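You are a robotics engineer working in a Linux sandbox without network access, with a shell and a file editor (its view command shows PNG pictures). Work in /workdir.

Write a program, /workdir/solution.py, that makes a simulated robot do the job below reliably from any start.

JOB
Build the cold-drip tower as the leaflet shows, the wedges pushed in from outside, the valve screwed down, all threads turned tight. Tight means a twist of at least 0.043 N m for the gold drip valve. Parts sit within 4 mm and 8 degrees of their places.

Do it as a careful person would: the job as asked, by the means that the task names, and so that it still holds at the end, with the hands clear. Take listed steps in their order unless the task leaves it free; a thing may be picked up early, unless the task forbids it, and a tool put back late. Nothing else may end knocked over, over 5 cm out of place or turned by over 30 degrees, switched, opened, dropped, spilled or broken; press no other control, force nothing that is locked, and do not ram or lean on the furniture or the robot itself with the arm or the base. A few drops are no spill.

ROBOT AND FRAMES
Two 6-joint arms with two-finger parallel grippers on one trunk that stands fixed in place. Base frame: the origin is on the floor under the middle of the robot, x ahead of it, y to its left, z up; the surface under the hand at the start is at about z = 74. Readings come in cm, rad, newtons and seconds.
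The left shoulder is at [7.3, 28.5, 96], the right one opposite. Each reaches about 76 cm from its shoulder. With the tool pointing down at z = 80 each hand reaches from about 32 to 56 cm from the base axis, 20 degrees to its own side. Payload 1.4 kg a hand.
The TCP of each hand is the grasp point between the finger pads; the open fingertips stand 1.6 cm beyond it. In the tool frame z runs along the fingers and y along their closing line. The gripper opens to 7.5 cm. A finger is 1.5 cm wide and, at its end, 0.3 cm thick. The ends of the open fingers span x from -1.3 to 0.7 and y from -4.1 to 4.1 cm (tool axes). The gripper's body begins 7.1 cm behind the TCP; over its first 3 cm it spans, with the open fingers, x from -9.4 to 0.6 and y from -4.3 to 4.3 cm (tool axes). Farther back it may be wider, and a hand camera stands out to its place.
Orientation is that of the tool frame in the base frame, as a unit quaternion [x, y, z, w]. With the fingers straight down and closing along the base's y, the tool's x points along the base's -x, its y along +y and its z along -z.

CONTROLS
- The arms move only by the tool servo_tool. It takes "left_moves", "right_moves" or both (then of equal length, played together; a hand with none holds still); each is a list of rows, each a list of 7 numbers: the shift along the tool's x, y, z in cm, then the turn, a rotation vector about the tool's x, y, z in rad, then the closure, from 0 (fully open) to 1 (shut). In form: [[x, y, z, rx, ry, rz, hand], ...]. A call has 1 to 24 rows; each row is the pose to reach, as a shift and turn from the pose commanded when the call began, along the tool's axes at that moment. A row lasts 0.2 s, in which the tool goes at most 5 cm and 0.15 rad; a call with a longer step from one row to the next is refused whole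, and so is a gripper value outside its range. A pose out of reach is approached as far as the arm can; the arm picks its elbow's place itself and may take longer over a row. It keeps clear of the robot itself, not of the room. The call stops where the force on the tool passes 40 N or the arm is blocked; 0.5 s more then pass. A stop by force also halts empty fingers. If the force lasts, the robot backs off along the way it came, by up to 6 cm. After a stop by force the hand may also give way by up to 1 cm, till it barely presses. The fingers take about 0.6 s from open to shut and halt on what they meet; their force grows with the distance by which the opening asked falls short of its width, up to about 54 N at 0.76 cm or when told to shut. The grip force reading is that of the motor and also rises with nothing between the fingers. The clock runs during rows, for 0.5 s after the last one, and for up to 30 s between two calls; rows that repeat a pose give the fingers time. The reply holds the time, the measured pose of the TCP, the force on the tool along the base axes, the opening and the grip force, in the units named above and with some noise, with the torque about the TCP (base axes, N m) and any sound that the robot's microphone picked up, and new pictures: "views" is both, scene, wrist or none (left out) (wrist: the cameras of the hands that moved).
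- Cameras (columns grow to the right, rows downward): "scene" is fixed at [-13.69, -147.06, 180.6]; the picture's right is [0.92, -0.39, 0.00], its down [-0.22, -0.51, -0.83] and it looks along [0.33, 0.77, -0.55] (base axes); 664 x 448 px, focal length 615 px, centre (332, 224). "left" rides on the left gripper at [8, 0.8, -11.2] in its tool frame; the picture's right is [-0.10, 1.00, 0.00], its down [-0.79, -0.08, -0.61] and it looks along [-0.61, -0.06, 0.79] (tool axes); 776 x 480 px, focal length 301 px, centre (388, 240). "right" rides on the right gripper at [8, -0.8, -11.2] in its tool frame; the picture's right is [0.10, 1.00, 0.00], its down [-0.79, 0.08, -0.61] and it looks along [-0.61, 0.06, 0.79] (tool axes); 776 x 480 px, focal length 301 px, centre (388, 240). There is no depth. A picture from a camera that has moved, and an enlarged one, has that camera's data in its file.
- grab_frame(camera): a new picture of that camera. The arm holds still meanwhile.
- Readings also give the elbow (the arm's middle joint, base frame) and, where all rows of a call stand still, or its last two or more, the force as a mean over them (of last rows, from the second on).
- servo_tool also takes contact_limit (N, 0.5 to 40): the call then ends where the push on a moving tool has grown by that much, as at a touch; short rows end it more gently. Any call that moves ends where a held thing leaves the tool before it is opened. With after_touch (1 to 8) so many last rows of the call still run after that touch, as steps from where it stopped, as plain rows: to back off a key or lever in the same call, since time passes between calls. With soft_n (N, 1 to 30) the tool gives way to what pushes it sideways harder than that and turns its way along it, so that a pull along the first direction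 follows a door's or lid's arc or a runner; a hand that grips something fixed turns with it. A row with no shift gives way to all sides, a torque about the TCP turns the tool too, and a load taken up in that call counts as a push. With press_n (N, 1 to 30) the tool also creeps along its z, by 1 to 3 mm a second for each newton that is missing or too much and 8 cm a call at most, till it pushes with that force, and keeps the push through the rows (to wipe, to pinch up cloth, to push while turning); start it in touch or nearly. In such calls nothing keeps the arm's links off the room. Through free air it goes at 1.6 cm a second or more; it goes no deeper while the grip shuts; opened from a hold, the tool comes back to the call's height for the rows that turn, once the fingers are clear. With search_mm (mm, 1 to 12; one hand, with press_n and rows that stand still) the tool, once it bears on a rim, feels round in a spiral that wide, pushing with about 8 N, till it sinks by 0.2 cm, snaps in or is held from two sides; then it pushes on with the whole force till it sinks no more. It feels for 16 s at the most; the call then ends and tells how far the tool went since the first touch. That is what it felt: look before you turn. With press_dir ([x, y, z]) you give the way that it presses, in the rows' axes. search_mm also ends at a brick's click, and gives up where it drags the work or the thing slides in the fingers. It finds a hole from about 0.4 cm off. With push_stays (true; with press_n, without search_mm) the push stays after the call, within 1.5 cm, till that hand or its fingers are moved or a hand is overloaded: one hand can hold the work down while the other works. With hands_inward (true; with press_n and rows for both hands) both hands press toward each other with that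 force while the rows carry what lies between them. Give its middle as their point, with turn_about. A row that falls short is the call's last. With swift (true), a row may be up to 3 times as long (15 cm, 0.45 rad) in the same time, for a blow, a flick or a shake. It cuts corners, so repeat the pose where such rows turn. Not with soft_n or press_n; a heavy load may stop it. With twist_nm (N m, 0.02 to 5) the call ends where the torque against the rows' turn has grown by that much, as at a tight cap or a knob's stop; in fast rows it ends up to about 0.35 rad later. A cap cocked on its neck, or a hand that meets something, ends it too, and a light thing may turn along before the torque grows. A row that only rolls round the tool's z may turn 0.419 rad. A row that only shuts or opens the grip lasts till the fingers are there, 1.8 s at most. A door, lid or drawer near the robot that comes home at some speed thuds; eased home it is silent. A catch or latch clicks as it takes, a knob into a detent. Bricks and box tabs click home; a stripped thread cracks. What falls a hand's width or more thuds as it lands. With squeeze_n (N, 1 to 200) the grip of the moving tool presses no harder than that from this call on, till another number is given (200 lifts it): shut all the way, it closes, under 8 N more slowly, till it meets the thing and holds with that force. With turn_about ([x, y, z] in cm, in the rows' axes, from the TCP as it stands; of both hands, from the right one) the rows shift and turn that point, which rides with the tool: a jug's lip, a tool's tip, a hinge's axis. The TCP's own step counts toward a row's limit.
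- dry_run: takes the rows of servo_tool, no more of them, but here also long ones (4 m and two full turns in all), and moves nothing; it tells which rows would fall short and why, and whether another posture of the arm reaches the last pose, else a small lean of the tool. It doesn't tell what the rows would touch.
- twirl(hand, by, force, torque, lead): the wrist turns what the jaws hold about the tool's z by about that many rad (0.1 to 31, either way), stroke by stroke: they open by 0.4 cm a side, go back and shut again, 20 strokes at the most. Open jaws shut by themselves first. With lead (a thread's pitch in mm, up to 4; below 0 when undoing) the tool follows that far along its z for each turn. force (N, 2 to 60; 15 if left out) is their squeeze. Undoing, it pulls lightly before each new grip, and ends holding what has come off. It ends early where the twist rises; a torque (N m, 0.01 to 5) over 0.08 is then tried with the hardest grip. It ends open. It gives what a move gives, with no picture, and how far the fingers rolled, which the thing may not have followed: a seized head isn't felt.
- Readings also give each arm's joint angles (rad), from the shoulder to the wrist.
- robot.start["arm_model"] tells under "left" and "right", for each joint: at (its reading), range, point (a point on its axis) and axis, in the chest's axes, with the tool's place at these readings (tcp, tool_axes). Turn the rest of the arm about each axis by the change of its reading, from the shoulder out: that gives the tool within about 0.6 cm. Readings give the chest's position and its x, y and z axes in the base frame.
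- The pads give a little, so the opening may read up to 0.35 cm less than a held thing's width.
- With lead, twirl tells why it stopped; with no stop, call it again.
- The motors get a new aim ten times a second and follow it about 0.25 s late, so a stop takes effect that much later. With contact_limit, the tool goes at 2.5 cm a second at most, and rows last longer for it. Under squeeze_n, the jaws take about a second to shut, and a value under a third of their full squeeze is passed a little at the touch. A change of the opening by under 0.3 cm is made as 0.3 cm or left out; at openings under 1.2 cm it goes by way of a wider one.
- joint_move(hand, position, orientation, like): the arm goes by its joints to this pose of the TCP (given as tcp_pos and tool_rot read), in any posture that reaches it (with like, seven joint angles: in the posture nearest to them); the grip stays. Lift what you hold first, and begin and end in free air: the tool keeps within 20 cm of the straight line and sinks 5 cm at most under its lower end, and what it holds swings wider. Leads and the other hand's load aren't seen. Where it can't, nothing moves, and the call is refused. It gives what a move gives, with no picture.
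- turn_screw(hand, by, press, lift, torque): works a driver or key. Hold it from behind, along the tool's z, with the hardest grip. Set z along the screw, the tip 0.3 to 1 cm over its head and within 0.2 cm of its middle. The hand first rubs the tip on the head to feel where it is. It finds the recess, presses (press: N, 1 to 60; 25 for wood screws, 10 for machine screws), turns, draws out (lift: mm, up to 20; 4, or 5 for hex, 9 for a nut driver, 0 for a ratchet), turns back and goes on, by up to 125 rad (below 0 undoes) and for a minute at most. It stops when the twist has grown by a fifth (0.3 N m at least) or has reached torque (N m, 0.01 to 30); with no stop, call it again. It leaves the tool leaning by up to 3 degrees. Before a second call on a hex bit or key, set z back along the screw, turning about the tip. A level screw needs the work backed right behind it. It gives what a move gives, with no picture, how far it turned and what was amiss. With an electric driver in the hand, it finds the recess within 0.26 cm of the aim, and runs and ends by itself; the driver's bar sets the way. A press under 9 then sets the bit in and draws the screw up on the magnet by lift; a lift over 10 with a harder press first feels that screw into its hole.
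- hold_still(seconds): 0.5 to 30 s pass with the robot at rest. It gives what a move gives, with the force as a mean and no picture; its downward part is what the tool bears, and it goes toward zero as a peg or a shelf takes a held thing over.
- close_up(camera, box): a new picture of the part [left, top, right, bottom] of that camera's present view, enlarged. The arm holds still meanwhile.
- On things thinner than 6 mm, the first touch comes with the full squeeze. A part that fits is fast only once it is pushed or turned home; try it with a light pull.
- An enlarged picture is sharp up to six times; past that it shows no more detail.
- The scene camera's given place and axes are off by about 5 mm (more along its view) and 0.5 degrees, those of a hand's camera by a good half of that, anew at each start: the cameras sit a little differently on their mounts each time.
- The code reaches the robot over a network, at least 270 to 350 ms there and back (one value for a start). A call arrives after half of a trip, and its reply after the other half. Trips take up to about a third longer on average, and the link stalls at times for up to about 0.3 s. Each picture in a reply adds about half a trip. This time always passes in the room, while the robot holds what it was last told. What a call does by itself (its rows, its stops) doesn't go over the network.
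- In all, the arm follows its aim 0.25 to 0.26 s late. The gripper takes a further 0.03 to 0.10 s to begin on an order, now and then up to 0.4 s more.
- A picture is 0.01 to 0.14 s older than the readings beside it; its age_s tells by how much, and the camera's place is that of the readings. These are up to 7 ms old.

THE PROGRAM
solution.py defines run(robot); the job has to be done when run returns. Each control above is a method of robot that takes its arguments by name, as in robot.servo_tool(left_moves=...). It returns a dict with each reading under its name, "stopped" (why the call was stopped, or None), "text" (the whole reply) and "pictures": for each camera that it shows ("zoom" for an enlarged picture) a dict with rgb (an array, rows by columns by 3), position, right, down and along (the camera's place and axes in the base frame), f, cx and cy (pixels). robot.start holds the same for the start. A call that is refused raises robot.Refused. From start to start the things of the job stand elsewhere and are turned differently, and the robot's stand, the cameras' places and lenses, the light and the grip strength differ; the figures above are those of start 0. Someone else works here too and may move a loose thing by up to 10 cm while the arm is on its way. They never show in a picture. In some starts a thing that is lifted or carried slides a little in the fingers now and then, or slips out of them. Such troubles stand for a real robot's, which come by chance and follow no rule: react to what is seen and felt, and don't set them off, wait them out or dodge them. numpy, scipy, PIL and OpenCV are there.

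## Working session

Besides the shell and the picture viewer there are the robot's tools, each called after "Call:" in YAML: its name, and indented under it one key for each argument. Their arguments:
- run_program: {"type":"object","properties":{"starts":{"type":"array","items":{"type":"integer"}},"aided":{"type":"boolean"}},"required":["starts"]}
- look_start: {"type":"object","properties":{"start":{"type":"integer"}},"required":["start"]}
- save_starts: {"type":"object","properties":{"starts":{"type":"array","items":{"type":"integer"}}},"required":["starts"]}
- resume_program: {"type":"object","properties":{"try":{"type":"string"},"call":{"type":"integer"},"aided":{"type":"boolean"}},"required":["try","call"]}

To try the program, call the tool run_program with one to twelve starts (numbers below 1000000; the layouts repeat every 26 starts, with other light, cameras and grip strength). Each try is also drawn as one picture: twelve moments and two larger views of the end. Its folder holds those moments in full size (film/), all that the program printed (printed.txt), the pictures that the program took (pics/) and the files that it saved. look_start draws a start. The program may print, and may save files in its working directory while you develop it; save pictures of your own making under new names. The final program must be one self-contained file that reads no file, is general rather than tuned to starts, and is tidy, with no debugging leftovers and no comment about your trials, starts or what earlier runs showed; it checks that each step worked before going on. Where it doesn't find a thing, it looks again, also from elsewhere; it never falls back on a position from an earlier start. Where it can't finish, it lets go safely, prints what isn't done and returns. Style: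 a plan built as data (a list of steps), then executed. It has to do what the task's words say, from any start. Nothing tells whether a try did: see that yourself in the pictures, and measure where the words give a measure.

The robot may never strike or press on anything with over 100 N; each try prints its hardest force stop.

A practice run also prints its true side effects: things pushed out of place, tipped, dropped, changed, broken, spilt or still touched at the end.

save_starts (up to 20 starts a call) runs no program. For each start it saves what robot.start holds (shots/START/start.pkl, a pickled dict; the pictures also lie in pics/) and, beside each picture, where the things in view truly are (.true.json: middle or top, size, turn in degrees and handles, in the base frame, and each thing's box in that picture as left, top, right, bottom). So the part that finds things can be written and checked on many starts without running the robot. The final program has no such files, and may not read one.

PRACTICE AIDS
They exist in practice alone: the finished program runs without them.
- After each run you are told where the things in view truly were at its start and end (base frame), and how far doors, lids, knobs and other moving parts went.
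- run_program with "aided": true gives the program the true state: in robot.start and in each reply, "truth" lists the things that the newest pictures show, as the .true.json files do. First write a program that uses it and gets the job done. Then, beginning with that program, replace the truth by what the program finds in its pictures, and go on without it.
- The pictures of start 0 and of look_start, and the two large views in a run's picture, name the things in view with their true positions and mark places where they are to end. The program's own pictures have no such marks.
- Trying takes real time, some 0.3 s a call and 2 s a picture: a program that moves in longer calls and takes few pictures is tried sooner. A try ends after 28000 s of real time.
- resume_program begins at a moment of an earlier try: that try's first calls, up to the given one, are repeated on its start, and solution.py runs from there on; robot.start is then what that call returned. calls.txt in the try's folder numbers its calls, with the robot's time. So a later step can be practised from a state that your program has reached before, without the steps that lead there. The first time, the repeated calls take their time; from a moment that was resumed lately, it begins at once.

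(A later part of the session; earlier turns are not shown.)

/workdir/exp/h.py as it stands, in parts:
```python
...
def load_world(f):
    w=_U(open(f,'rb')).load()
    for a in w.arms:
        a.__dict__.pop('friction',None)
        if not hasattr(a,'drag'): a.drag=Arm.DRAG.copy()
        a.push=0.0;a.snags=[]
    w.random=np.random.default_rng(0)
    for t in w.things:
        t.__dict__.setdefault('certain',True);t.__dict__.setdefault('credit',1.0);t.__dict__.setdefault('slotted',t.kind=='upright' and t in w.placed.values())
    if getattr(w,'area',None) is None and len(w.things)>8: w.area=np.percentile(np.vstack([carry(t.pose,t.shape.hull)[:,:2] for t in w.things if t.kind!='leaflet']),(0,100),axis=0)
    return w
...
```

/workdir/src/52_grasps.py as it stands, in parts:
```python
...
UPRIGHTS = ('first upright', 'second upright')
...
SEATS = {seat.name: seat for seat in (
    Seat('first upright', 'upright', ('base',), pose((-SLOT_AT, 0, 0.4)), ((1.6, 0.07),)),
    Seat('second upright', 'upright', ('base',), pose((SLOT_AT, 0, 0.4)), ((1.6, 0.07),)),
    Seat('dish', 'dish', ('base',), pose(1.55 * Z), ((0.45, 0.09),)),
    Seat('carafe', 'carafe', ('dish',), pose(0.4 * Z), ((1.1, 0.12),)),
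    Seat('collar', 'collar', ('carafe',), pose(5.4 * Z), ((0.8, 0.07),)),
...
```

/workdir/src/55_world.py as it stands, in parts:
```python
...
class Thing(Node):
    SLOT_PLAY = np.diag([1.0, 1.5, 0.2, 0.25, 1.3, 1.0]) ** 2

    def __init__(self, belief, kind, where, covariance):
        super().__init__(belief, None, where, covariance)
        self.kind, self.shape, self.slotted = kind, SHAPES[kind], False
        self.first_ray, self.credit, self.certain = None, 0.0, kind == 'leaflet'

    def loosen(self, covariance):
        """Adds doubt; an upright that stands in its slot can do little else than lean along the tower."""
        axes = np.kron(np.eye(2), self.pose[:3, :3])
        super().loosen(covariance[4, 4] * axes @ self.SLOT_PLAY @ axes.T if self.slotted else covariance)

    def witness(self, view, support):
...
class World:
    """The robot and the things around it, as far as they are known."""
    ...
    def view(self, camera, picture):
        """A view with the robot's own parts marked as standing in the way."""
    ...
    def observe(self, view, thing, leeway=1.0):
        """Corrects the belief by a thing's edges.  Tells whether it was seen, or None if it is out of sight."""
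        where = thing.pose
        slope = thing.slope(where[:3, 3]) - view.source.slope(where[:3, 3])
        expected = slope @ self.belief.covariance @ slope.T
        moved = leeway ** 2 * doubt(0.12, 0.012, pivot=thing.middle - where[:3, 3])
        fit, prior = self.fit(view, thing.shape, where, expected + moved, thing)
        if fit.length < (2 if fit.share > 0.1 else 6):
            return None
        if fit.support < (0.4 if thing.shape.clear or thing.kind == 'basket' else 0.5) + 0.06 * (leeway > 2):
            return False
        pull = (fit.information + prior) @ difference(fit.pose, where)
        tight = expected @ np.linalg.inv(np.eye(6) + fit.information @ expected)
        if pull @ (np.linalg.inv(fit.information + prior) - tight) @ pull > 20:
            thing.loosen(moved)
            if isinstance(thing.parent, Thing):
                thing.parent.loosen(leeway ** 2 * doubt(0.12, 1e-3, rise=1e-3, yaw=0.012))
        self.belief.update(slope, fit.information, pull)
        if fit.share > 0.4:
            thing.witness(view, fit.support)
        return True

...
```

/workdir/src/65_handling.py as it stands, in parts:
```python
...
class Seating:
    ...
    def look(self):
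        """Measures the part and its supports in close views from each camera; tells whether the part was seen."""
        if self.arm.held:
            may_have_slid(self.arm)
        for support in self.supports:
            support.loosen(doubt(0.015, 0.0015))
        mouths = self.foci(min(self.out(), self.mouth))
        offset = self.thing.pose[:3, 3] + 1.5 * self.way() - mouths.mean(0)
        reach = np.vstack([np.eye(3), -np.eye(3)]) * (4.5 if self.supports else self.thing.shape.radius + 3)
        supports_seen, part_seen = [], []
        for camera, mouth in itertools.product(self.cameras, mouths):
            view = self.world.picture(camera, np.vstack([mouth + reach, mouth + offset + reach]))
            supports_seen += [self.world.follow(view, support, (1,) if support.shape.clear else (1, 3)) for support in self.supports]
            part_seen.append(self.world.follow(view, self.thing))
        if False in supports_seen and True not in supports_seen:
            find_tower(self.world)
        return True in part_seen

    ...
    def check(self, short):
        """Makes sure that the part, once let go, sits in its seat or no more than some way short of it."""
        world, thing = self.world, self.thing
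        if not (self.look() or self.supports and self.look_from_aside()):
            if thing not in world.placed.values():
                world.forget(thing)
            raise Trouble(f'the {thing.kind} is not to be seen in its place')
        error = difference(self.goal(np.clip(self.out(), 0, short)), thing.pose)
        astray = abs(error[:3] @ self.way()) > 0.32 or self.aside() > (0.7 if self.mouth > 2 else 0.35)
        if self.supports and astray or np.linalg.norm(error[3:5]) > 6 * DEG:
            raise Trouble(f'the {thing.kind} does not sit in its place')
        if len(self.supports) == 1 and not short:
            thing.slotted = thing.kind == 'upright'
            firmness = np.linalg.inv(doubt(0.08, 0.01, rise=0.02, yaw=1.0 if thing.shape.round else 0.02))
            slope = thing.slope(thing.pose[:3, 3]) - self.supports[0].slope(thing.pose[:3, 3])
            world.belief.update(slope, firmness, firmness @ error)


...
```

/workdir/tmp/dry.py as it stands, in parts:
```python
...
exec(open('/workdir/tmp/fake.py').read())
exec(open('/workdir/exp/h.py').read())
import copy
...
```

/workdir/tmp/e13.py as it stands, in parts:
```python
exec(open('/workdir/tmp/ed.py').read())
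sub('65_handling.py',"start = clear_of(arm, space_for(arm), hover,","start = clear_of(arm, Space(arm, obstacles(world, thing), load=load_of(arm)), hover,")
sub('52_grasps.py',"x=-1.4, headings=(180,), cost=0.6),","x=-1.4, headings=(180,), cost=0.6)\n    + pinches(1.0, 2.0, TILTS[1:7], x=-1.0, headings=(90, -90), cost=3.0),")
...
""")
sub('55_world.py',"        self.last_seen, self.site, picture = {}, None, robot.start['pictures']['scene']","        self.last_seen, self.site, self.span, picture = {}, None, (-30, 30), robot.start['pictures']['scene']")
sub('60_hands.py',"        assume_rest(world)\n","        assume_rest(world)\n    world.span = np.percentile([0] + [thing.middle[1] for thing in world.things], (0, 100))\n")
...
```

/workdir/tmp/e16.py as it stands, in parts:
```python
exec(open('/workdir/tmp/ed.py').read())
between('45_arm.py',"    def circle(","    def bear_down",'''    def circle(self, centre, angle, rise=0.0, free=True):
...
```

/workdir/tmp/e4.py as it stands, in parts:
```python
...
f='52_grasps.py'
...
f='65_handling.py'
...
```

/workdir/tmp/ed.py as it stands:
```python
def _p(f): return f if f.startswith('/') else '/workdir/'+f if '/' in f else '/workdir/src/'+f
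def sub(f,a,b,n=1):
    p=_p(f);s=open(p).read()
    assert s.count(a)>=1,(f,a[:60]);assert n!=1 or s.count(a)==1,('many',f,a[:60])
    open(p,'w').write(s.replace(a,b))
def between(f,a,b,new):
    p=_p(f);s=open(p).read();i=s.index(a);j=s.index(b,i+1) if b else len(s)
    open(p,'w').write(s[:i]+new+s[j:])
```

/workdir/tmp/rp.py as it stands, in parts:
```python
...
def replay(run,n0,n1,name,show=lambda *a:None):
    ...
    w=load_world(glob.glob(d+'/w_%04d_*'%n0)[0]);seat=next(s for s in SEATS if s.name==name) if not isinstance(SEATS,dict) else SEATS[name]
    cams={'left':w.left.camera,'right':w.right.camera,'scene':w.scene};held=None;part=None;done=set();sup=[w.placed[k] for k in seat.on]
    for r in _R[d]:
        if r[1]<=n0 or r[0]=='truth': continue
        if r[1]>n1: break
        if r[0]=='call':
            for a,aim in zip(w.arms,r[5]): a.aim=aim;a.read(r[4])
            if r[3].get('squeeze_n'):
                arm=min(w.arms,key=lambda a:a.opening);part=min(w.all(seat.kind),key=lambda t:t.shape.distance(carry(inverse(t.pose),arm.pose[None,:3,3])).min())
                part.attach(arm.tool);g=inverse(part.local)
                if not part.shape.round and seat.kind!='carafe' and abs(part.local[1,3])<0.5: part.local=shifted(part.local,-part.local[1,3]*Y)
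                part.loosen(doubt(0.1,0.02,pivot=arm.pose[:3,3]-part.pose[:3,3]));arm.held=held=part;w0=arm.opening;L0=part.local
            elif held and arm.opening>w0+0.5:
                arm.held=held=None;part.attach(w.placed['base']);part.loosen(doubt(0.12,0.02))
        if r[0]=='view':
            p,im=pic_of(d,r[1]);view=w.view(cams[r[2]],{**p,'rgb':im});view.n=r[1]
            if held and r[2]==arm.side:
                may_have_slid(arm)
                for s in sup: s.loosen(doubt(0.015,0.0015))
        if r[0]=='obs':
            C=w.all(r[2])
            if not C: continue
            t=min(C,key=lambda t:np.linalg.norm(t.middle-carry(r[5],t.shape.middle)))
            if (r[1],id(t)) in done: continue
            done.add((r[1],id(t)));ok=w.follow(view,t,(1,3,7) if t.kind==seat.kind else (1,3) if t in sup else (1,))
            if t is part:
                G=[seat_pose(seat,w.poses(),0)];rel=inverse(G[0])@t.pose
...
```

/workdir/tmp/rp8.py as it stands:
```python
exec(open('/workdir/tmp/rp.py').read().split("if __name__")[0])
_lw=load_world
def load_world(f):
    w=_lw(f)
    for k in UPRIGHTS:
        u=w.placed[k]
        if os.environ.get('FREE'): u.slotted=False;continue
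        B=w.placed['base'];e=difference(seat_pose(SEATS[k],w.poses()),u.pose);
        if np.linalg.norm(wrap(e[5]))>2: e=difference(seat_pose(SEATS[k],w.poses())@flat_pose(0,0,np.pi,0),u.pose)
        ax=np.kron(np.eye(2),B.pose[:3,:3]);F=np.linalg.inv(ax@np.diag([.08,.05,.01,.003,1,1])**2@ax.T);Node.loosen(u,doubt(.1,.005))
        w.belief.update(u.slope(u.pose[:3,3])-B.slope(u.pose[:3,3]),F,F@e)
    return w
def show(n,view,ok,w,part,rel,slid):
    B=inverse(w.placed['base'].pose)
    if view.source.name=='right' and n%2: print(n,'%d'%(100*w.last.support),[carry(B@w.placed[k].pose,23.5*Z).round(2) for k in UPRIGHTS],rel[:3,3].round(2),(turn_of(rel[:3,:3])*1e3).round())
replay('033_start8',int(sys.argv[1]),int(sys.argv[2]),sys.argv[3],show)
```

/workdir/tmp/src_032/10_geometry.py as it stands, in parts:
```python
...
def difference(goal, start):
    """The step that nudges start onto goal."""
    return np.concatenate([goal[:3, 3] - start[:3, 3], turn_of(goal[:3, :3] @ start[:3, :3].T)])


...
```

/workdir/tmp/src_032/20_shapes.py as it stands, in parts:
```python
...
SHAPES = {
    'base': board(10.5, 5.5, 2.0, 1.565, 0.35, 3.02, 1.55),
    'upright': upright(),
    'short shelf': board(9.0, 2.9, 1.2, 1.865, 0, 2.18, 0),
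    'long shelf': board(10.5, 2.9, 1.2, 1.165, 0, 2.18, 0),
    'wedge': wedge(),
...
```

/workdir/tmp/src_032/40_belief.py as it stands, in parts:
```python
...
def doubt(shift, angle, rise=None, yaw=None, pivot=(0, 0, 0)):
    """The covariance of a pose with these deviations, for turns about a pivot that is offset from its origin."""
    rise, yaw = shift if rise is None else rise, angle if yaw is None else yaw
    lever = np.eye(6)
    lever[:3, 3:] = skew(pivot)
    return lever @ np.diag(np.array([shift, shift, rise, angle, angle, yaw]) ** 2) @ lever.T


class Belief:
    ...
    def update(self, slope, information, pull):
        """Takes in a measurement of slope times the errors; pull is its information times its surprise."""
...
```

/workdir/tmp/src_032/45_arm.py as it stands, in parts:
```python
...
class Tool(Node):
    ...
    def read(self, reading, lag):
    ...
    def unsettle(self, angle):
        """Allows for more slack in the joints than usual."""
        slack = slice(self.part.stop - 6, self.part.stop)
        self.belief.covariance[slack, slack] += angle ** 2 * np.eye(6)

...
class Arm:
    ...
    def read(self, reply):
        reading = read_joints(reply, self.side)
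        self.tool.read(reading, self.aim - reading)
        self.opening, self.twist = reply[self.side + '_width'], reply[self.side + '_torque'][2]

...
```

```bash
cd /workdir && sed -i '1s/.*/exec(open("\/workdir\/tmp\/rp.py").read().rsplit("if __name__",1)[0])/' tmp/rp8.py; python3 tmp/rp8.py 863 1000 "long shelf" 2>&1 | tail -26 & python3 tmp/rp8.py 513 701 "short shelf" > tmp/o2.txt 2>&1; wait; tail -32 tmp/o2.txt | awk 'NR%2'
```

```text
893 0 [array([-7.22,  0.3 , 23.9 ]), array([ 7.29, -0.05, 23.9 ])] [ 43.44   1.57 -13.63] [1776.  337. -762.]
897 0 [array([-7.2 ,  0.27, 23.9 ]), array([ 7.27, -0.05, 23.9 ])] [ 43.44   1.53 -13.53] [1778.  335. -763.]
903 0 [array([-7.2 ,  0.27, 23.9 ]), array([ 7.27, -0.05, 23.9 ])] [ 43.49   1.54 -13.45] [1777.  334. -760.]
907 0 [array([-7.2 ,  0.27, 23.9 ]), array([ 7.27, -0.05, 23.9 ])] [ 43.51   1.55 -13.4 ] [1777.  333. -759.]
913 0 [array([-7.2 ,  0.27, 23.9 ]), array([ 6.96, -0.27, 23.89])] [ 43.31   3.93 -13.32] [1768.  363. -733.]
917 0 [array([-7.2 ,  0.27, 23.9 ]), array([ 6.96, -0.27, 23.89])] [ 43.33   3.93 -13.3 ] [1767.  363. -732.]
923 0 [array([-7.2 ,  0.27, 23.9 ]), array([ 6.96, -0.27, 23.89])] [ 43.33   3.95 -13.3 ] [1767.  363. -731.]
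927 0 [array([-7.2 ,  0.27, 23.9 ]), array([ 6.96, -0.27, 23.89])] [ 43.34   3.96 -13.29] [1767.  363. -731.]
933 0 [array([-7.2 ,  0.27, 23.9 ]), array([ 6.96, -0.27, 23.89])] [ 43.34   3.96 -13.29] [1767.  362. -731.]
937 0 [array([-7.2 ,  0.27, 23.9 ]), array([ 6.96, -0.27, 23.89])] [ 43.34   3.96 -13.29] [1767.  362. -731.]
943 0 [array([-7.2 ,  0.27, 23.9 ]), array([ 6.96, -0.27, 23.89])] [ 43.34   3.97 -13.29] [1767.  362. -730.]
947 0 [array([-7.2 ,  0.27, 23.9 ]), array([ 6.96, -0.27, 23.89])] [ 43.34   3.97 -13.29] [1767.  362. -730.]
953 0 [array([-7.2 ,  0.27, 23.9 ]), array([ 6.96, -0.27, 23.89])] [ 43.34   3.97 -13.29] [1767.  362. -730.]
957 0 [array([-7.2 ,  0.27, 23.9 ]), array([ 6.96, -0.27, 23.89])] [ 43.34   3.98 -13.29] [1766.  362. -730.]
963 0 [array([-7.2 ,  0.27, 23.9 ]), array([ 6.96, -0.27, 23.89])] [ 43.34   3.98 -13.29] [1766.  362. -730.]
967 0 [array([-7.2 ,  0.27, 23.9 ]), array([ 6.96, -0.27, 23.89])] [ 43.34   3.98 -13.3 ] [1766.  362. -730.]
973 0 [array([-7.2 ,  0.27, 23.9 ]), array([ 6.96, -0.27, 23.89])] [ 43.34   3.99 -13.29] [1766.  362. -730.]
977 0 [array([-7.2 ,  0.27, 23.9 ]), array([ 6.96, -0.27, 23.89])] [ 43.34   3.99 -13.3 ] [1766.  362. -730.]
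983 0 [array([-7.2 ,  0.27, 23.9 ]), array([ 6.96, -0.27, 23.89])] [ 43.34   3.99 -13.3 ] [1766.  362. -730.]
987 0 [array([-7.2 ,  0.27, 23.9 ]), array([ 6.96, -0.27, 23.89])] [ 43.34   3.99 -13.3 ] [1766.  362. -730.]
993 0 [array([-7.2 ,  0.27, 23.9 ]), array([ 6.96, -0.27, 23.89])] [ 43.34   4.   -13.3 ] [1766.  362. -730.]
997 0 [array([-7.2 ,  0.27, 23.9 ]), array([ 6.96, -0.27, 23.89])] [ 43.34   4.   -13.3 ] [1766.  362. -730.]
573 0 [array([-7.24,  0.08, 23.91]), array([ 7.15,  0.02, 23.91])] [24.54  9.02 31.91] [ 429. -694. 1028.]
583 0 [array([-7.13, -0.1 , 23.91]), array([ 7.07,  0.24, 23.91])] [24.53  8.97 31.85] [ 422. -697. 1014.]
593 0 [array([-6.9 , -0.09, 23.9 ]), array([ 7.01,  0.16, 23.91])] [24.46  8.88 31.85] [ 419. -698. 1010.]
603 0 [array([-7.3 ,  0.01, 23.91]), array([ 6.86,  0.14, 23.91])] [24.39  9.17 31.7 ] [ 415. -698. 1018.]
613 0 [array([-7.2 ,  0.05, 23.91]), array([ 6.93,  0.15, 23.91])] [24.31  9.24 31.69] [ 414. -698. 1019.]
623 0 [array([-7.1 ,  0.09, 23.91]), array([ 6.97,  0.15, 23.91])] [24.28  9.26 31.67] [ 414. -697. 1019.]
633 0 [array([-7.01,  0.11, 23.91]), array([ 7.23,  0.14, 23.91])] [24.19  9.32 31.68] [ 414. -697. 1020.]
643 0 [array([-6.91,  0.12, 23.9 ]), array([ 7.24,  0.14, 23.91])] [24.17  9.32 31.68] [ 413. -697. 1019.]
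653 0 [array([-6.72,  0.13, 23.9 ]), array([ 7.43,  0.15, 23.91])] [24.14  9.65 31.59] [ 419. -693. 1029.]
663 0 [array([-6.64,  0.13, 23.9 ]), array([ 7.5 ,  0.15, 23.9 ])] [24.1   9.65 31.58] [ 419. -693. 1029.]
673 0 [array([-6.57,  0.12, 23.9 ]), array([ 7.57,  0.15, 23.9 ])] [24.06  9.65 31.59] [ 418. -693. 1029.]
683 0 [array([-6.46,  0.1 , 23.89]), array([ 7.64,  0.16, 23.9 ])] [24.01  9.65 31.61] [ 418. -694. 1028.]
693 0 [array([-6.2 ,  0.08, 23.89]), array([ 7.73,  0.16, 23.9 ])] [23.89  9.67 31.73] [ 418. -695. 1027.]
```

```bash
cd /workdir && sed -i 's/arm=min(w.arms,key=lambda a:a.opening);/arm=min(w.arms,key=lambda a:min(np.linalg.norm(a.pose[:3,3]-t.middle) for t in w.all(seat.kind)));/' tmp/rp.py; python3 tmp/rp8.py 863 1000 "long shelf" 2>&1 | tail -22 | awk 'NR%2' & python3 tmp/rp8.py 513 701 "short shelf" > tmp/o2.txt 2>&1; wait; tail -28 tmp/o2.txt | awk 'NR%2'
```

```text
893 90 [array([-7.08,  0.19, 23.9 ]), array([ 7.34,  0.01, 23.9 ])] [ 0.   -0.11  5.55] [-1. 13. 11.]
903 94 [array([-7.08,  0.16, 23.9 ]), array([ 7.36,  0.02, 23.9 ])] [-0.01 -0.37  3.48] [-11.   3.  42.]
913 93 [array([-6.98,  0.15, 23.9 ]), array([ 7.56,  0.02, 23.9 ])] [ 0.17 -0.63  3.52] [-21. -14.  54.]
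923 93 [array([-7.04,  0.15, 23.9 ]), array([ 7.37,  0.02, 23.9 ])] [ 0.24 -0.49  3.4 ] [-21.   0.  64.]
933 93 [array([-7.09,  0.15, 23.9 ]), array([ 7.34,  0.01, 23.9 ])] [ 0.22 -0.43  3.37] [-22.   2.  71.]
943 92 [array([-7.1 ,  0.15, 23.9 ]), array([ 7.35,  0.01, 23.9 ])] [ 0.2  -0.38  3.33] [-23.   5.  70.]
953 93 [array([-7.06,  0.15, 23.9 ]), array([ 7.38,  0.  , 23.9 ])] [ 0.22 -0.33  3.35] [-24.   2.  77.]
963 94 [array([-7.04,  0.17, 23.9 ]), array([ 7.36, -0.01, 23.9 ])] [ 0.22 -0.31  3.32] [-18.   5.  77.]
973 93 [array([-7.01,  0.19, 23.9 ]), array([ 7.38, -0.02, 23.9 ])] [ 0.22 -0.27  3.29] [-12.   4.  75.]
983 93 [array([-7.02,  0.19, 23.9 ]), array([ 7.34, -0.02, 23.9 ])] [ 0.26 -0.36  3.34] [-18.   5.  71.]
993 93 [array([-7.02,  0.18, 23.9 ]), array([ 7.37, -0.02, 23.9 ])] [ 0.27 -0.38  3.34] [-21.   5.  73.]
573 89 [array([-7.16,  0.17, 23.9 ]), array([ 7.25, -0.05, 23.91])] [-0.36  0.15 15.16] [  -17.   -11. -3124.]
583 83 [array([-7.07, -0.18, 23.9 ]), array([ 7.21,  0.57, 23.9 ])] [-0.16 -0.05 12.66] [  26.  -13. 3135.]
593 84 [array([-7.18, -0.18, 23.9 ]), array([ 7.21,  0.61, 23.9 ])] [ 0.02 -0.15 12.13] [  -16.    13. -3137.]
603 80 [array([-7.29, -0.07, 23.9 ]), array([ 7.02,  0.57, 23.9 ])] [ 0.08 -0.32  9.82] [   -0.   -17. -3116.]
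613 84 [array([-7.29,  0.04, 23.9 ]), array([ 7.03,  0.55, 23.9 ])] [ 0.05 -0.22  9.57] [    1.   -13. -3110.]
623 84 [array([-7.17,  0.08, 23.9 ]), array([ 7.1 ,  0.52, 23.9 ])] [ 0.11 -0.14  9.56] [    9.     5. -3112.]
633 88 [array([-7.11,  0.12, 23.9 ]), array([ 7.36,  0.49, 23.9 ])] [ 0.13 -0.1   9.55] [   -8.    -4. -3131.]
643 88 [array([-7.  ,  0.15, 23.9 ]), array([ 7.38,  0.47, 23.9 ])] [0.17 0.14 9.62] [   -0.    -3. -3121.]
653 88 [array([-6.93,  0.17, 23.9 ]), array([ 7.45,  0.44, 23.9 ])] [0.19 0.1  9.65] [    3.    -1. -3124.]
663 88 [array([-6.82,  0.19, 23.9 ]), array([ 7.54,  0.42, 23.9 ])] [ 0.24 -0.04  9.75] [   11.    -6. -3126.]
673 88 [array([-6.75,  0.19, 23.89]), array([ 7.62,  0.39, 23.9 ])] [0.24 0.04 8.97] [   11.    26. -3126.]
683 94 [array([-6.63,  0.19, 23.89]), array([ 7.7 ,  0.39, 23.9 ])] [0.17 0.   4.51] [    9.     9. -3136.]
693 95 [array([-6.41,  0.18, 23.88]), array([ 7.78,  0.34, 23.9 ])] [0.09 0.07 0.15] [    7.     6. -3133.]
```

```bash
cd /workdir && python3 - <<'E'
exec(open('/workdir/tmp/ed.py').read())
sub('55_world.py','''    SLOT_PLAY = np.diag([1.0, 1.5, 0.2, 0.25, 1.3, 1.0]) ** 2
''','''    SLOT_PLAY = np.diag([1.0, 1.5, 0.2, 0.3, 1.3, 1.0]) ** 2
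    SLOT_HOLD = np.diag(np.array([0.25, 0.15, 0.04, 0.007, 1.0, 0.06]) ** -2)
''')
sub('55_world.py',"self.kind, self.shape, self.slotted = kind, SHAPES[kind], False","self.kind, self.shape, self.slot = kind, SHAPES[kind], None")
sub('55_world.py','''        super().loosen(covariance[4, 4] * axes @ self.SLOT_PLAY @ axes.T if self.slotted else covariance)
''','''        super().loosen(covariance if self.slot is None else covariance[4, 4] * axes @ self.SLOT_PLAY @ axes.T)

    def jostle(self):
        """Allows for a part's being brushed by the next; an upright then falls back to how it rests in its slot."""
        self.loosen(doubt(0.015, 0.0015))
        if self.slot is not None:
            slope = np.eye(len(self.belief.covariance))[self.part]
            self.belief.update(slope, self.SLOT_HOLD, self.SLOT_HOLD @ difference(self.slot, self.local))
''')
sub('65_handling.py',"            support.loosen(doubt(0.015, 0.0015))\n","            support.jostle()\n")
sub('65_handling.py',"            thing.slotted = thing.kind == 'upright'\n","            thing.slot = self.seat.local if thing.kind == 'upright' else None\n")
sub('exp/h.py',"t.__dict__.setdefault('slotted',t.kind=='upright' and t in w.placed.values())","t.__dict__.setdefault('slot',next((SEATS[k].local for k in UPRIGHTS if w.placed.get(k) is t),None))")
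sub('tmp/rp.py',"s.loosen(doubt(0.015,0.0015))","s.jostle()")
sub('tmp/rp8.py',"u.slotted=False","u.slot=None")
E
python3 tmp/rp8.py 863 1000 "long shelf" 2>&1 | tail -22 | awk 'NR%4==1' & python3 tmp/rp8.py 513 701 "short shelf" > tmp/o2.txt 2>&1; wait; tail -28 tmp/o2.txt | awk 'NR%2'
```

```text
893 90 [array([-7.09,  0.11, 23.9 ]), array([ 7.33,  0.02, 23.9 ])] [-0.01 -0.12  5.54] [-1. 12.  6.]
913 93 [array([-7.  ,  0.05, 23.9 ]), array([ 7.52, -0.01, 23.9 ])] [ 0.17 -0.61  3.53] [-21. -15.  55.]
933 93 [array([-7.11,  0.03, 23.9 ]), array([ 7.31, -0.02, 23.9 ])] [ 0.2  -0.38  3.35] [-23.  -1.  65.]
953 94 [array([-7.08,  0.02, 23.9 ]), array([ 7.35, -0.02, 23.9 ])] [ 0.21 -0.31  3.33] [-24.   2.  75.]
973 55 [array([-7.01,  0.03, 23.9 ]), array([ 7.36, -0.07, 23.9 ])] [ 0.84 -0.53  3.46] [-12.  -2.  63.]
993 54 [array([-7.03,  0.01, 23.9 ]), array([ 7.34, -0.06, 23.9 ])] [ 0.9  -0.63  3.5 ] [-23.  -3.  60.]
573 89 [array([-7.08, -0.01, 23.9 ]), array([ 7.26,  0.  , 23.9 ])] [-0.39 -0.09 15.14] [  18.   10. 3137.]
583 77 [array([-7.12, -0.08, 23.91]), array([ 7.1 ,  0.11, 23.9 ])] [-0.2  -0.01 12.68] [  -26.     5. -3130.]
593 81 [array([-7.14, -0.04, 23.91]), array([ 7.2 ,  0.06, 23.9 ])] [-0.01 -0.07 12.14] [  -18.     9. -3122.]
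603 84 [array([-7.14, -0.04, 23.9 ]), array([ 7.18,  0.04, 23.9 ])] [ 0.05 -0.2   9.74] [  -28.   -18. -3110.]
613 82 [array([-7.06, -0.02, 23.9 ]), array([ 7.26,  0.02, 23.9 ])] [ 0.13 -0.25  9.52] [  -19.    -8. -3105.]
623 84 [array([-6.98,  0.02, 23.9 ]), array([ 7.31,  0.01, 23.9 ])] [ 0.2  -0.23  9.53] [   -8.     9. -3109.]
633 85 [array([-6.92,  0.  , 23.9 ]), array([ 7.56,  0.  , 23.9 ])] [ 0.21 -0.21  9.53] [  -27.    -2. -3127.]
643 86 [array([-6.83,  0.01, 23.9 ]), array([ 7.57,  0.  , 23.9 ])] [ 0.28 -0.03  9.63] [  -17.    -4. -3119.]
653 87 [array([-6.76,  0.01, 23.9 ]), array([ 7.63, -0.  , 23.9 ])] [ 0.3  -0.08  9.69] [  -12.    -5. -3122.]
663 86 [array([-6.65, -0.02, 23.89]), array([ 7.73, -0.  , 23.9 ])] [ 0.33 -0.19  9.77] [   -4.    -5. -3126.]
673 87 [array([-6.53, -0.01, 23.89]), array([ 7.8 , -0.01, 23.89])] [ 0.36 -0.24  9.16] [   17.    21. -3138.]
683 92 [array([-6.49, -0.02, 23.89]), array([ 7.86, -0.01, 23.89])] [ 0.17 -0.1   4.51] [ -13.  -13. 3141.]
693 95 [array([-6.25, -0.04, 23.88]), array([ 7.92, -0.02, 23.89])] [0.09 0.13 0.05] [    5.    12. -3132.]
```

```bash
cd /workdir && cat > tmp/rp9.py <<'E'
exec(open("/workdir/tmp/rp8.py").read().split("def show(n")[0])
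_o=World.observe
def _ob(w,view,t,leeway=1.0):
    b=t.pose;c=view.source.pose;r=_o(w,view,t,leeway);f=w.last
    if int(sys.argv[4])<=view.n and r is not None: print(view.n,view.source.name[0],t.kind,leeway,r,'%d len %.0f'%(f.support*100,f.length),'fit',(difference(f.pose,b)*[10,10,10,1e3,1e3,1e3]).round(),'moved',(difference(t.pose,b)*[10,10,10,1e3,1e3,1e3]).round(),'cam',(difference(view.source.pose,c)*[10,10,10,1e3,1e3,1e3]).round())
    return r
World.observe=_ob
replay('033_start8',int(sys.argv[1]),int(sys.argv[2]),sys.argv[3])
E
python3 tmp/rp9.py 863 974 "long shelf" 957 2>&1 | cut -c1-200
```

```text
957 r upright 1 True 97 len 11 fit [ 0.  0.  0. -2. -1. -2.] moved [-0.  0.  0. -1.  1. -1.] cam [-0.  0. -0. -1. -0.  0.]
957 r long shelf 1 True 85 len 51 fit [ -3.   1.   2. -13.  -2.   0.] moved [ -3.   1.   2. -13.  -2.  -1.] cam [ 0. -0. -0. -0.  0. -1.]
958 r upright 1 True 92 len 10 fit [ 1.  0. -0.  3. -3.  1.] moved [ 0. -0. -0.  1. -1. -0.] cam [-0.  0.  0.  0.  0.  0.]
958 r long shelf 1 True 93 len 52 fit [-1.  1. -1. -0.  3.  4.] moved [-1.  1. -1.  1.  3.  3.] cam [ 0. -0.  0.  0. -0. -0.]
960 l long shelf 1 False 48 len 48 fit [  0.  -0.  -0.   3.   4. -11.] moved [0. 0. 0. 0. 0. 0.] cam [0. 0. 0. 0. 0. 0.]
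960 l long shelf 3 True 72 len 50 fit [  7.  -1.  -1.  13.   2. -12.] moved [  7.  -1.  -1.  13.   2. -12.] cam [-0. -0.  0. -0.  0. -0.]
961 l long shelf 1 True 95 len 32 fit [ 1.  0.  0.  2.  0. -0.] moved [ 0.  0.  0.  1.  0. -0.] cam [-0. -0.  0. -0.  0. -0.]
962 r upright 1 True 92 len 11 fit [ 0.  0.  0. -0. -2. -1.] moved [ 0.  0. -0. -0.  0. -0.] cam [ 0.  0. -0. -0.  0. -0.]
962 r long shelf 1 True 55 len 51 fit [ -1.   1.   2. -14.  -7.   3.] moved [-0.  1.  2. -8. -5.  0.] cam [ 0. -1. -1.  0.  1. -1.]
963 r upright 1 True 93 len 10 fit [ 1.  0. -0.  3. -2.  1.] moved [ 0. -0. -0.  1. -0.  0.] cam [-0.  0.  0.  0. -0.  0.]
963 r long shelf 1 True 55 len 56 fit [-0.  0. -0. -9. -2.  2.] moved [ 0.  0.  0. -3. -1.  1.] cam [ 0. -0. -0.  0.  0. -0.]
965 l long shelf 1 True 93 len 51 fit [ 1. -0. -0.  8.  3. -1.] moved [ 0. -0.  0.  5.  3. -0.] cam [-0. -0.  0. -1. -0. -0.]
966 l long shelf 1 True 95 len 33 fit [ 0.  0. -0.  3.  0. -0.] moved [ 0. -0. -0.  1.  0.  0.] cam [-0. -0.  0. -0.  0. -0.]
967 r upright 1 True 93 len 12 fit [ 0.  0.  0. -1. -1. -2.] moved [ 0.  0. -0. -1.  1. -1.] cam [-0.  0. -0. -0.  0.  0.]
967 r long shelf 1 True 67 len 51 fit [ -1.   0.   0. -10.  -3.   2.] moved [-0. -0.  0. -4. -1. -0.] cam [ 0. -0. -0.  0.  1. -1.]
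968 r upright 1 True 92 len 10 fit [ 1.  0. -0.  2. -2.  2.] moved [ 0. -0. -0.  0. -0.  0.] cam [-0.  0.  0.  0.  0.  0.]
968 r long shelf 1 True 55 len 55 fit [-0.  0. -0. -8. -1.  2.] moved [-0. -0.  0. -2. -1.  0.] cam [ 0. -0. -0.  0.  0. -0.]
970 l long shelf 1 True 91 len 51 fit [ 0. -0. -0.  5.  2. -1.] moved [ 0. -0.  0.  3.  2. -0.] cam [-0. -0.  0. -0. -0.  0.]
971 l long shelf 1 True 95 len 33 fit [ 0.  0. -0.  2.  0. -0.] moved [ 0. -0. -0.  1. -0.  0.] cam [-0. -0.  0. -0. -0. -0.]
972 r upright 1 True 94 len 12 fit [ 0.  0.  0. -0. -2. -1.] moved [ 0.  0. -0. -0.  0. -1.] cam [ 0.  0. -0. -0.  1.  0.]
972 r long shelf 1 True 69 len 51 fit [-1.  0.  0. -8. -2.  2.] moved [-0. -0.  0. -3. -1. -0.] cam [ 0. -0. -0.  0.  0. -0.]
973 r upright 1 True 91 len 10 fit [ 1.  0. -0.  2. -2.  2.] moved [ 0. -0. -0.  0.  0.  0.] cam [-0.  0. -0.  0.  0.  0.]
973 r long shelf 1 True 55 len 55 fit [-0.  0. -0. -7. -1.  1.] moved [-0.  0.  0. -2. -0.  0.] cam [ 0. -0. -0.  0.  0. -0.]
```

```bash
cd /workdir && python3 - <<'E'
exec(open('/workdir/tmp/ed.py').read())
sub('55_world.py','''                thing.parent.loosen(leeway ** 2 * doubt(0.12, 1e-3, rise=1e-3, yaw=0.012))
''','''                thing.parent.loosen(leeway ** 2 * doubt(0.12, 1e-3, rise=1e-3, yaw=0.012))
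            elif thing.parent not in (None, view.source.parent):
                thing.parent.unsettle(0.005)
''')
E
python3 tmp/rp9.py 863 1000 "long shelf" 880 2>&1 | grep "long shelf" | cut -c1-150 | awk 'NR<14 || NR%5==0 || $6!="True"'
```

```text
883 l long shelf 1 True 93 len 50 fit [0. 0. 0. 1. 0. 0.] moved [0. 0. 0. 0. 0. 0.] cam [-0. -0.  0. -0.  0. -0.]
885 l long shelf 1 True 95 len 51 fit [-0.  0.  0. -0. -0.  0.] moved [-0.  0.  0. -0. -0.  0.] cam [ 0.  0. -0.  0. -0.  0.]
886 l long shelf 1 True 96 len 35 fit [ 0. -0. -0.  0. -0. -1.] moved [ 0. -0. -0.  0. -0. -0.] cam [-0. -0.  0. -0.  0. -0.]
890 l long shelf 1 True 92 len 51 fit [-0.  0.  0. -0.  0.  0.] moved [-0.  0.  0. -0.  0.  0.] cam [ 0.  0. -0. -0. -0.  0.]
891 l long shelf 1 True 95 len 35 fit [ 0. -0. -0.  1.  0. -0.] moved [ 0. -0. -0.  0. -0. -0.] cam [-0. -0.  0. -0.  0. -0.]
892 r long shelf 1 False 9 len 62 fit [ 0. -0. -0.  2. -0.  1.] moved [0. 0. 0. 0. 0. 0.] cam [0. 0. 0. 0. 0. 0.]
892 r long shelf 3 True 89 len 57 fit [-10.   2.   3. -10.  -2.   5.] moved [-10.   2.   3. -10.  -2.   5.] cam [ 0. -0. -0.  0.  0. -0.]
893 r long shelf 1 True 90 len 50 fit [-1.  1. -1.  1.  4.  6.] moved [-1.  1. -1.  2.  4.  5.] cam [ 0. -0.  0.  0.  0. -0.]
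895 l long shelf 1 False 45 len 48 fit [  2.  -6.   0. -11.   2.   1.] moved [0. 0. 0. 0. 0. 0.] cam [0. 0. 0. 0. 0. 0.]
895 l long shelf 3 True 61 len 48 fit [ 5. -4. -1.  4. -6. -8.] moved [ 3. -3.  2. -5. -8. -4.] cam [-2.  1.  3. -4. -0. -1.]
896 l long shelf 1 True 60 len 34 fit [ 0. -0. -0.  1. -3.  0.] moved [ 0. -0.  0.  0. -2. -0.] cam [-0. -0.  0. -0.  0. -0.]
897 r long shelf 1 True 69 len 63 fit [-1.  0. -0. -1.  7. -2.] moved [-1. -0.  0. -1.  4. -3.] cam [-0. -0.  0.  0. -1.  0.]
898 r long shelf 1 True 60 len 52 fit [-1.  0. -0. -7.  4.  5.] moved [-1.  1. -1. -0.  2.  2.] cam [ 0. -0.  0.  0.  0. -1.]
901 l long shelf 1 True 65 len 30 fit [ 0. -0.  0.  1.  4.  5.] moved [ 0. -0.  0. -0.  2.  3.] cam [-0. -0.  0. -0.  0.  0.]
907 r long shelf 1 True 74 len 51 fit [-1.  0.  1. -4. -2.  3.] moved [-0.  0.  1. -2. -1.  1.] cam [ 0. -0. -0. -0.  0. -1.]
913 r long shelf 1 True 74 len 53 fit [-1.  1. -1. -1.  6.  7.] moved [-0.  1. -0.  1.  2.  2.] cam [ 0. -0.  0.  0. -0. -1.]
920 l long shelf 1 True 93 len 51 fit [ 0. -0. -0.  4.  2. -0.] moved [ 0. -0.  0.  3.  1. -0.] cam [-0. -0.  0. -0. -0.  0.]
926 l long shelf 1 True 95 len 32 fit [ 0.  0. -0.  2.  0.  0.] moved [ 0.  0. -0.  1.  0.  0.] cam [-0. -0.  0. -0.  0. -0.]
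932 r long shelf 1 True 67 len 52 fit [-0.  1.  1. -7. -2.  2.] moved [-0.  0.  1. -3. -2.  0.] cam [ 0. -0. -0.  0.  0. -0.]
933 r long shelf 1 False 45 len 56 fit [ 0.  0. -0. -8. -0. -0.] moved [0. 0. 0. 0. 0. 0.] cam [0. 0. 0. 0. 0. 0.]
937 r long shelf 1 True 84 len 52 fit [-1.  0.  0. -3. -2.  1.] moved [-0. -0.  0. -2. -1.  1.] cam [ 0. -0. -0. -0.  0. -0.]
943 r long shelf 1 True 91 len 53 fit [-3. -0. -1. -5.  1.  5.] moved [-3. -0. -1. -5.  1.  4.] cam [ 0. -0.  0.  0.  0. -0.]
950 l long shelf 1 True 93 len 51 fit [ 0. -0. -0.  2.  2. -3.] moved [ 0. -0.  0.  1.  2. -1.] cam [-0. -0.  0. -0. -0.  0.]
956 l long shelf 1 True 96 len 33 fit [ 0. -0. -0.  1. -0. -1.] moved [ 0. -0. -0.  0. -0. -0.] cam [-0. -0.  0. -0.  0. -0.]
962 r long shelf 1 True 85 len 53 fit [-1.  0.  0. -4. -4.  2.] moved [-0.  0.  0. -2. -1.  1.] cam [ 0. -0. -0. -0.  1. -1.]
968 r long shelf 1 True 92 len 54 fit [-1.  1. -0. -4.  1.  4.] moved [-0.  0. -0. -0.  1.  2.] cam [ 0. -0.  0.  0. -0. -0.]
975 l long shelf 1 True 92 len 51 fit [ 0. -0. -0.  2.  1. -4.] moved [ 0. -0.  0.  1.  1. -3.] cam [-0. -0.  0. -0. -0.  0.]
981 l long shelf 1 True 95 len 32 fit [ 0. -0. -0.  1. -0. -1.] moved [ 0. -0. -0.  0. -0. -0.] cam [-0. -0.  0. -0.  0. -0.]
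987 r long shelf 1 True 86 len 51 fit [-1.  0.  0. -4. -2.  2.] moved [-1. -0.  1. -2. -0.  0.] cam [ 0. -0. -0. -0.  1. -1.]
993 r long shelf 1 True 91 len 54 fit [-1.  1. -1. -4.  3.  5.] moved [-0.  0. -0. -0.  1.  2.] cam [ 0. -0.  0.  0. -0. -1.]
1000 l long shelf 1 True 87 len 52 fit [ 0. -0. -0.  2.  2. -2.] moved [ 0. -0.  0.  2.  2. -1.] cam [-0. -0.  0. -0. -0. -0.]
```

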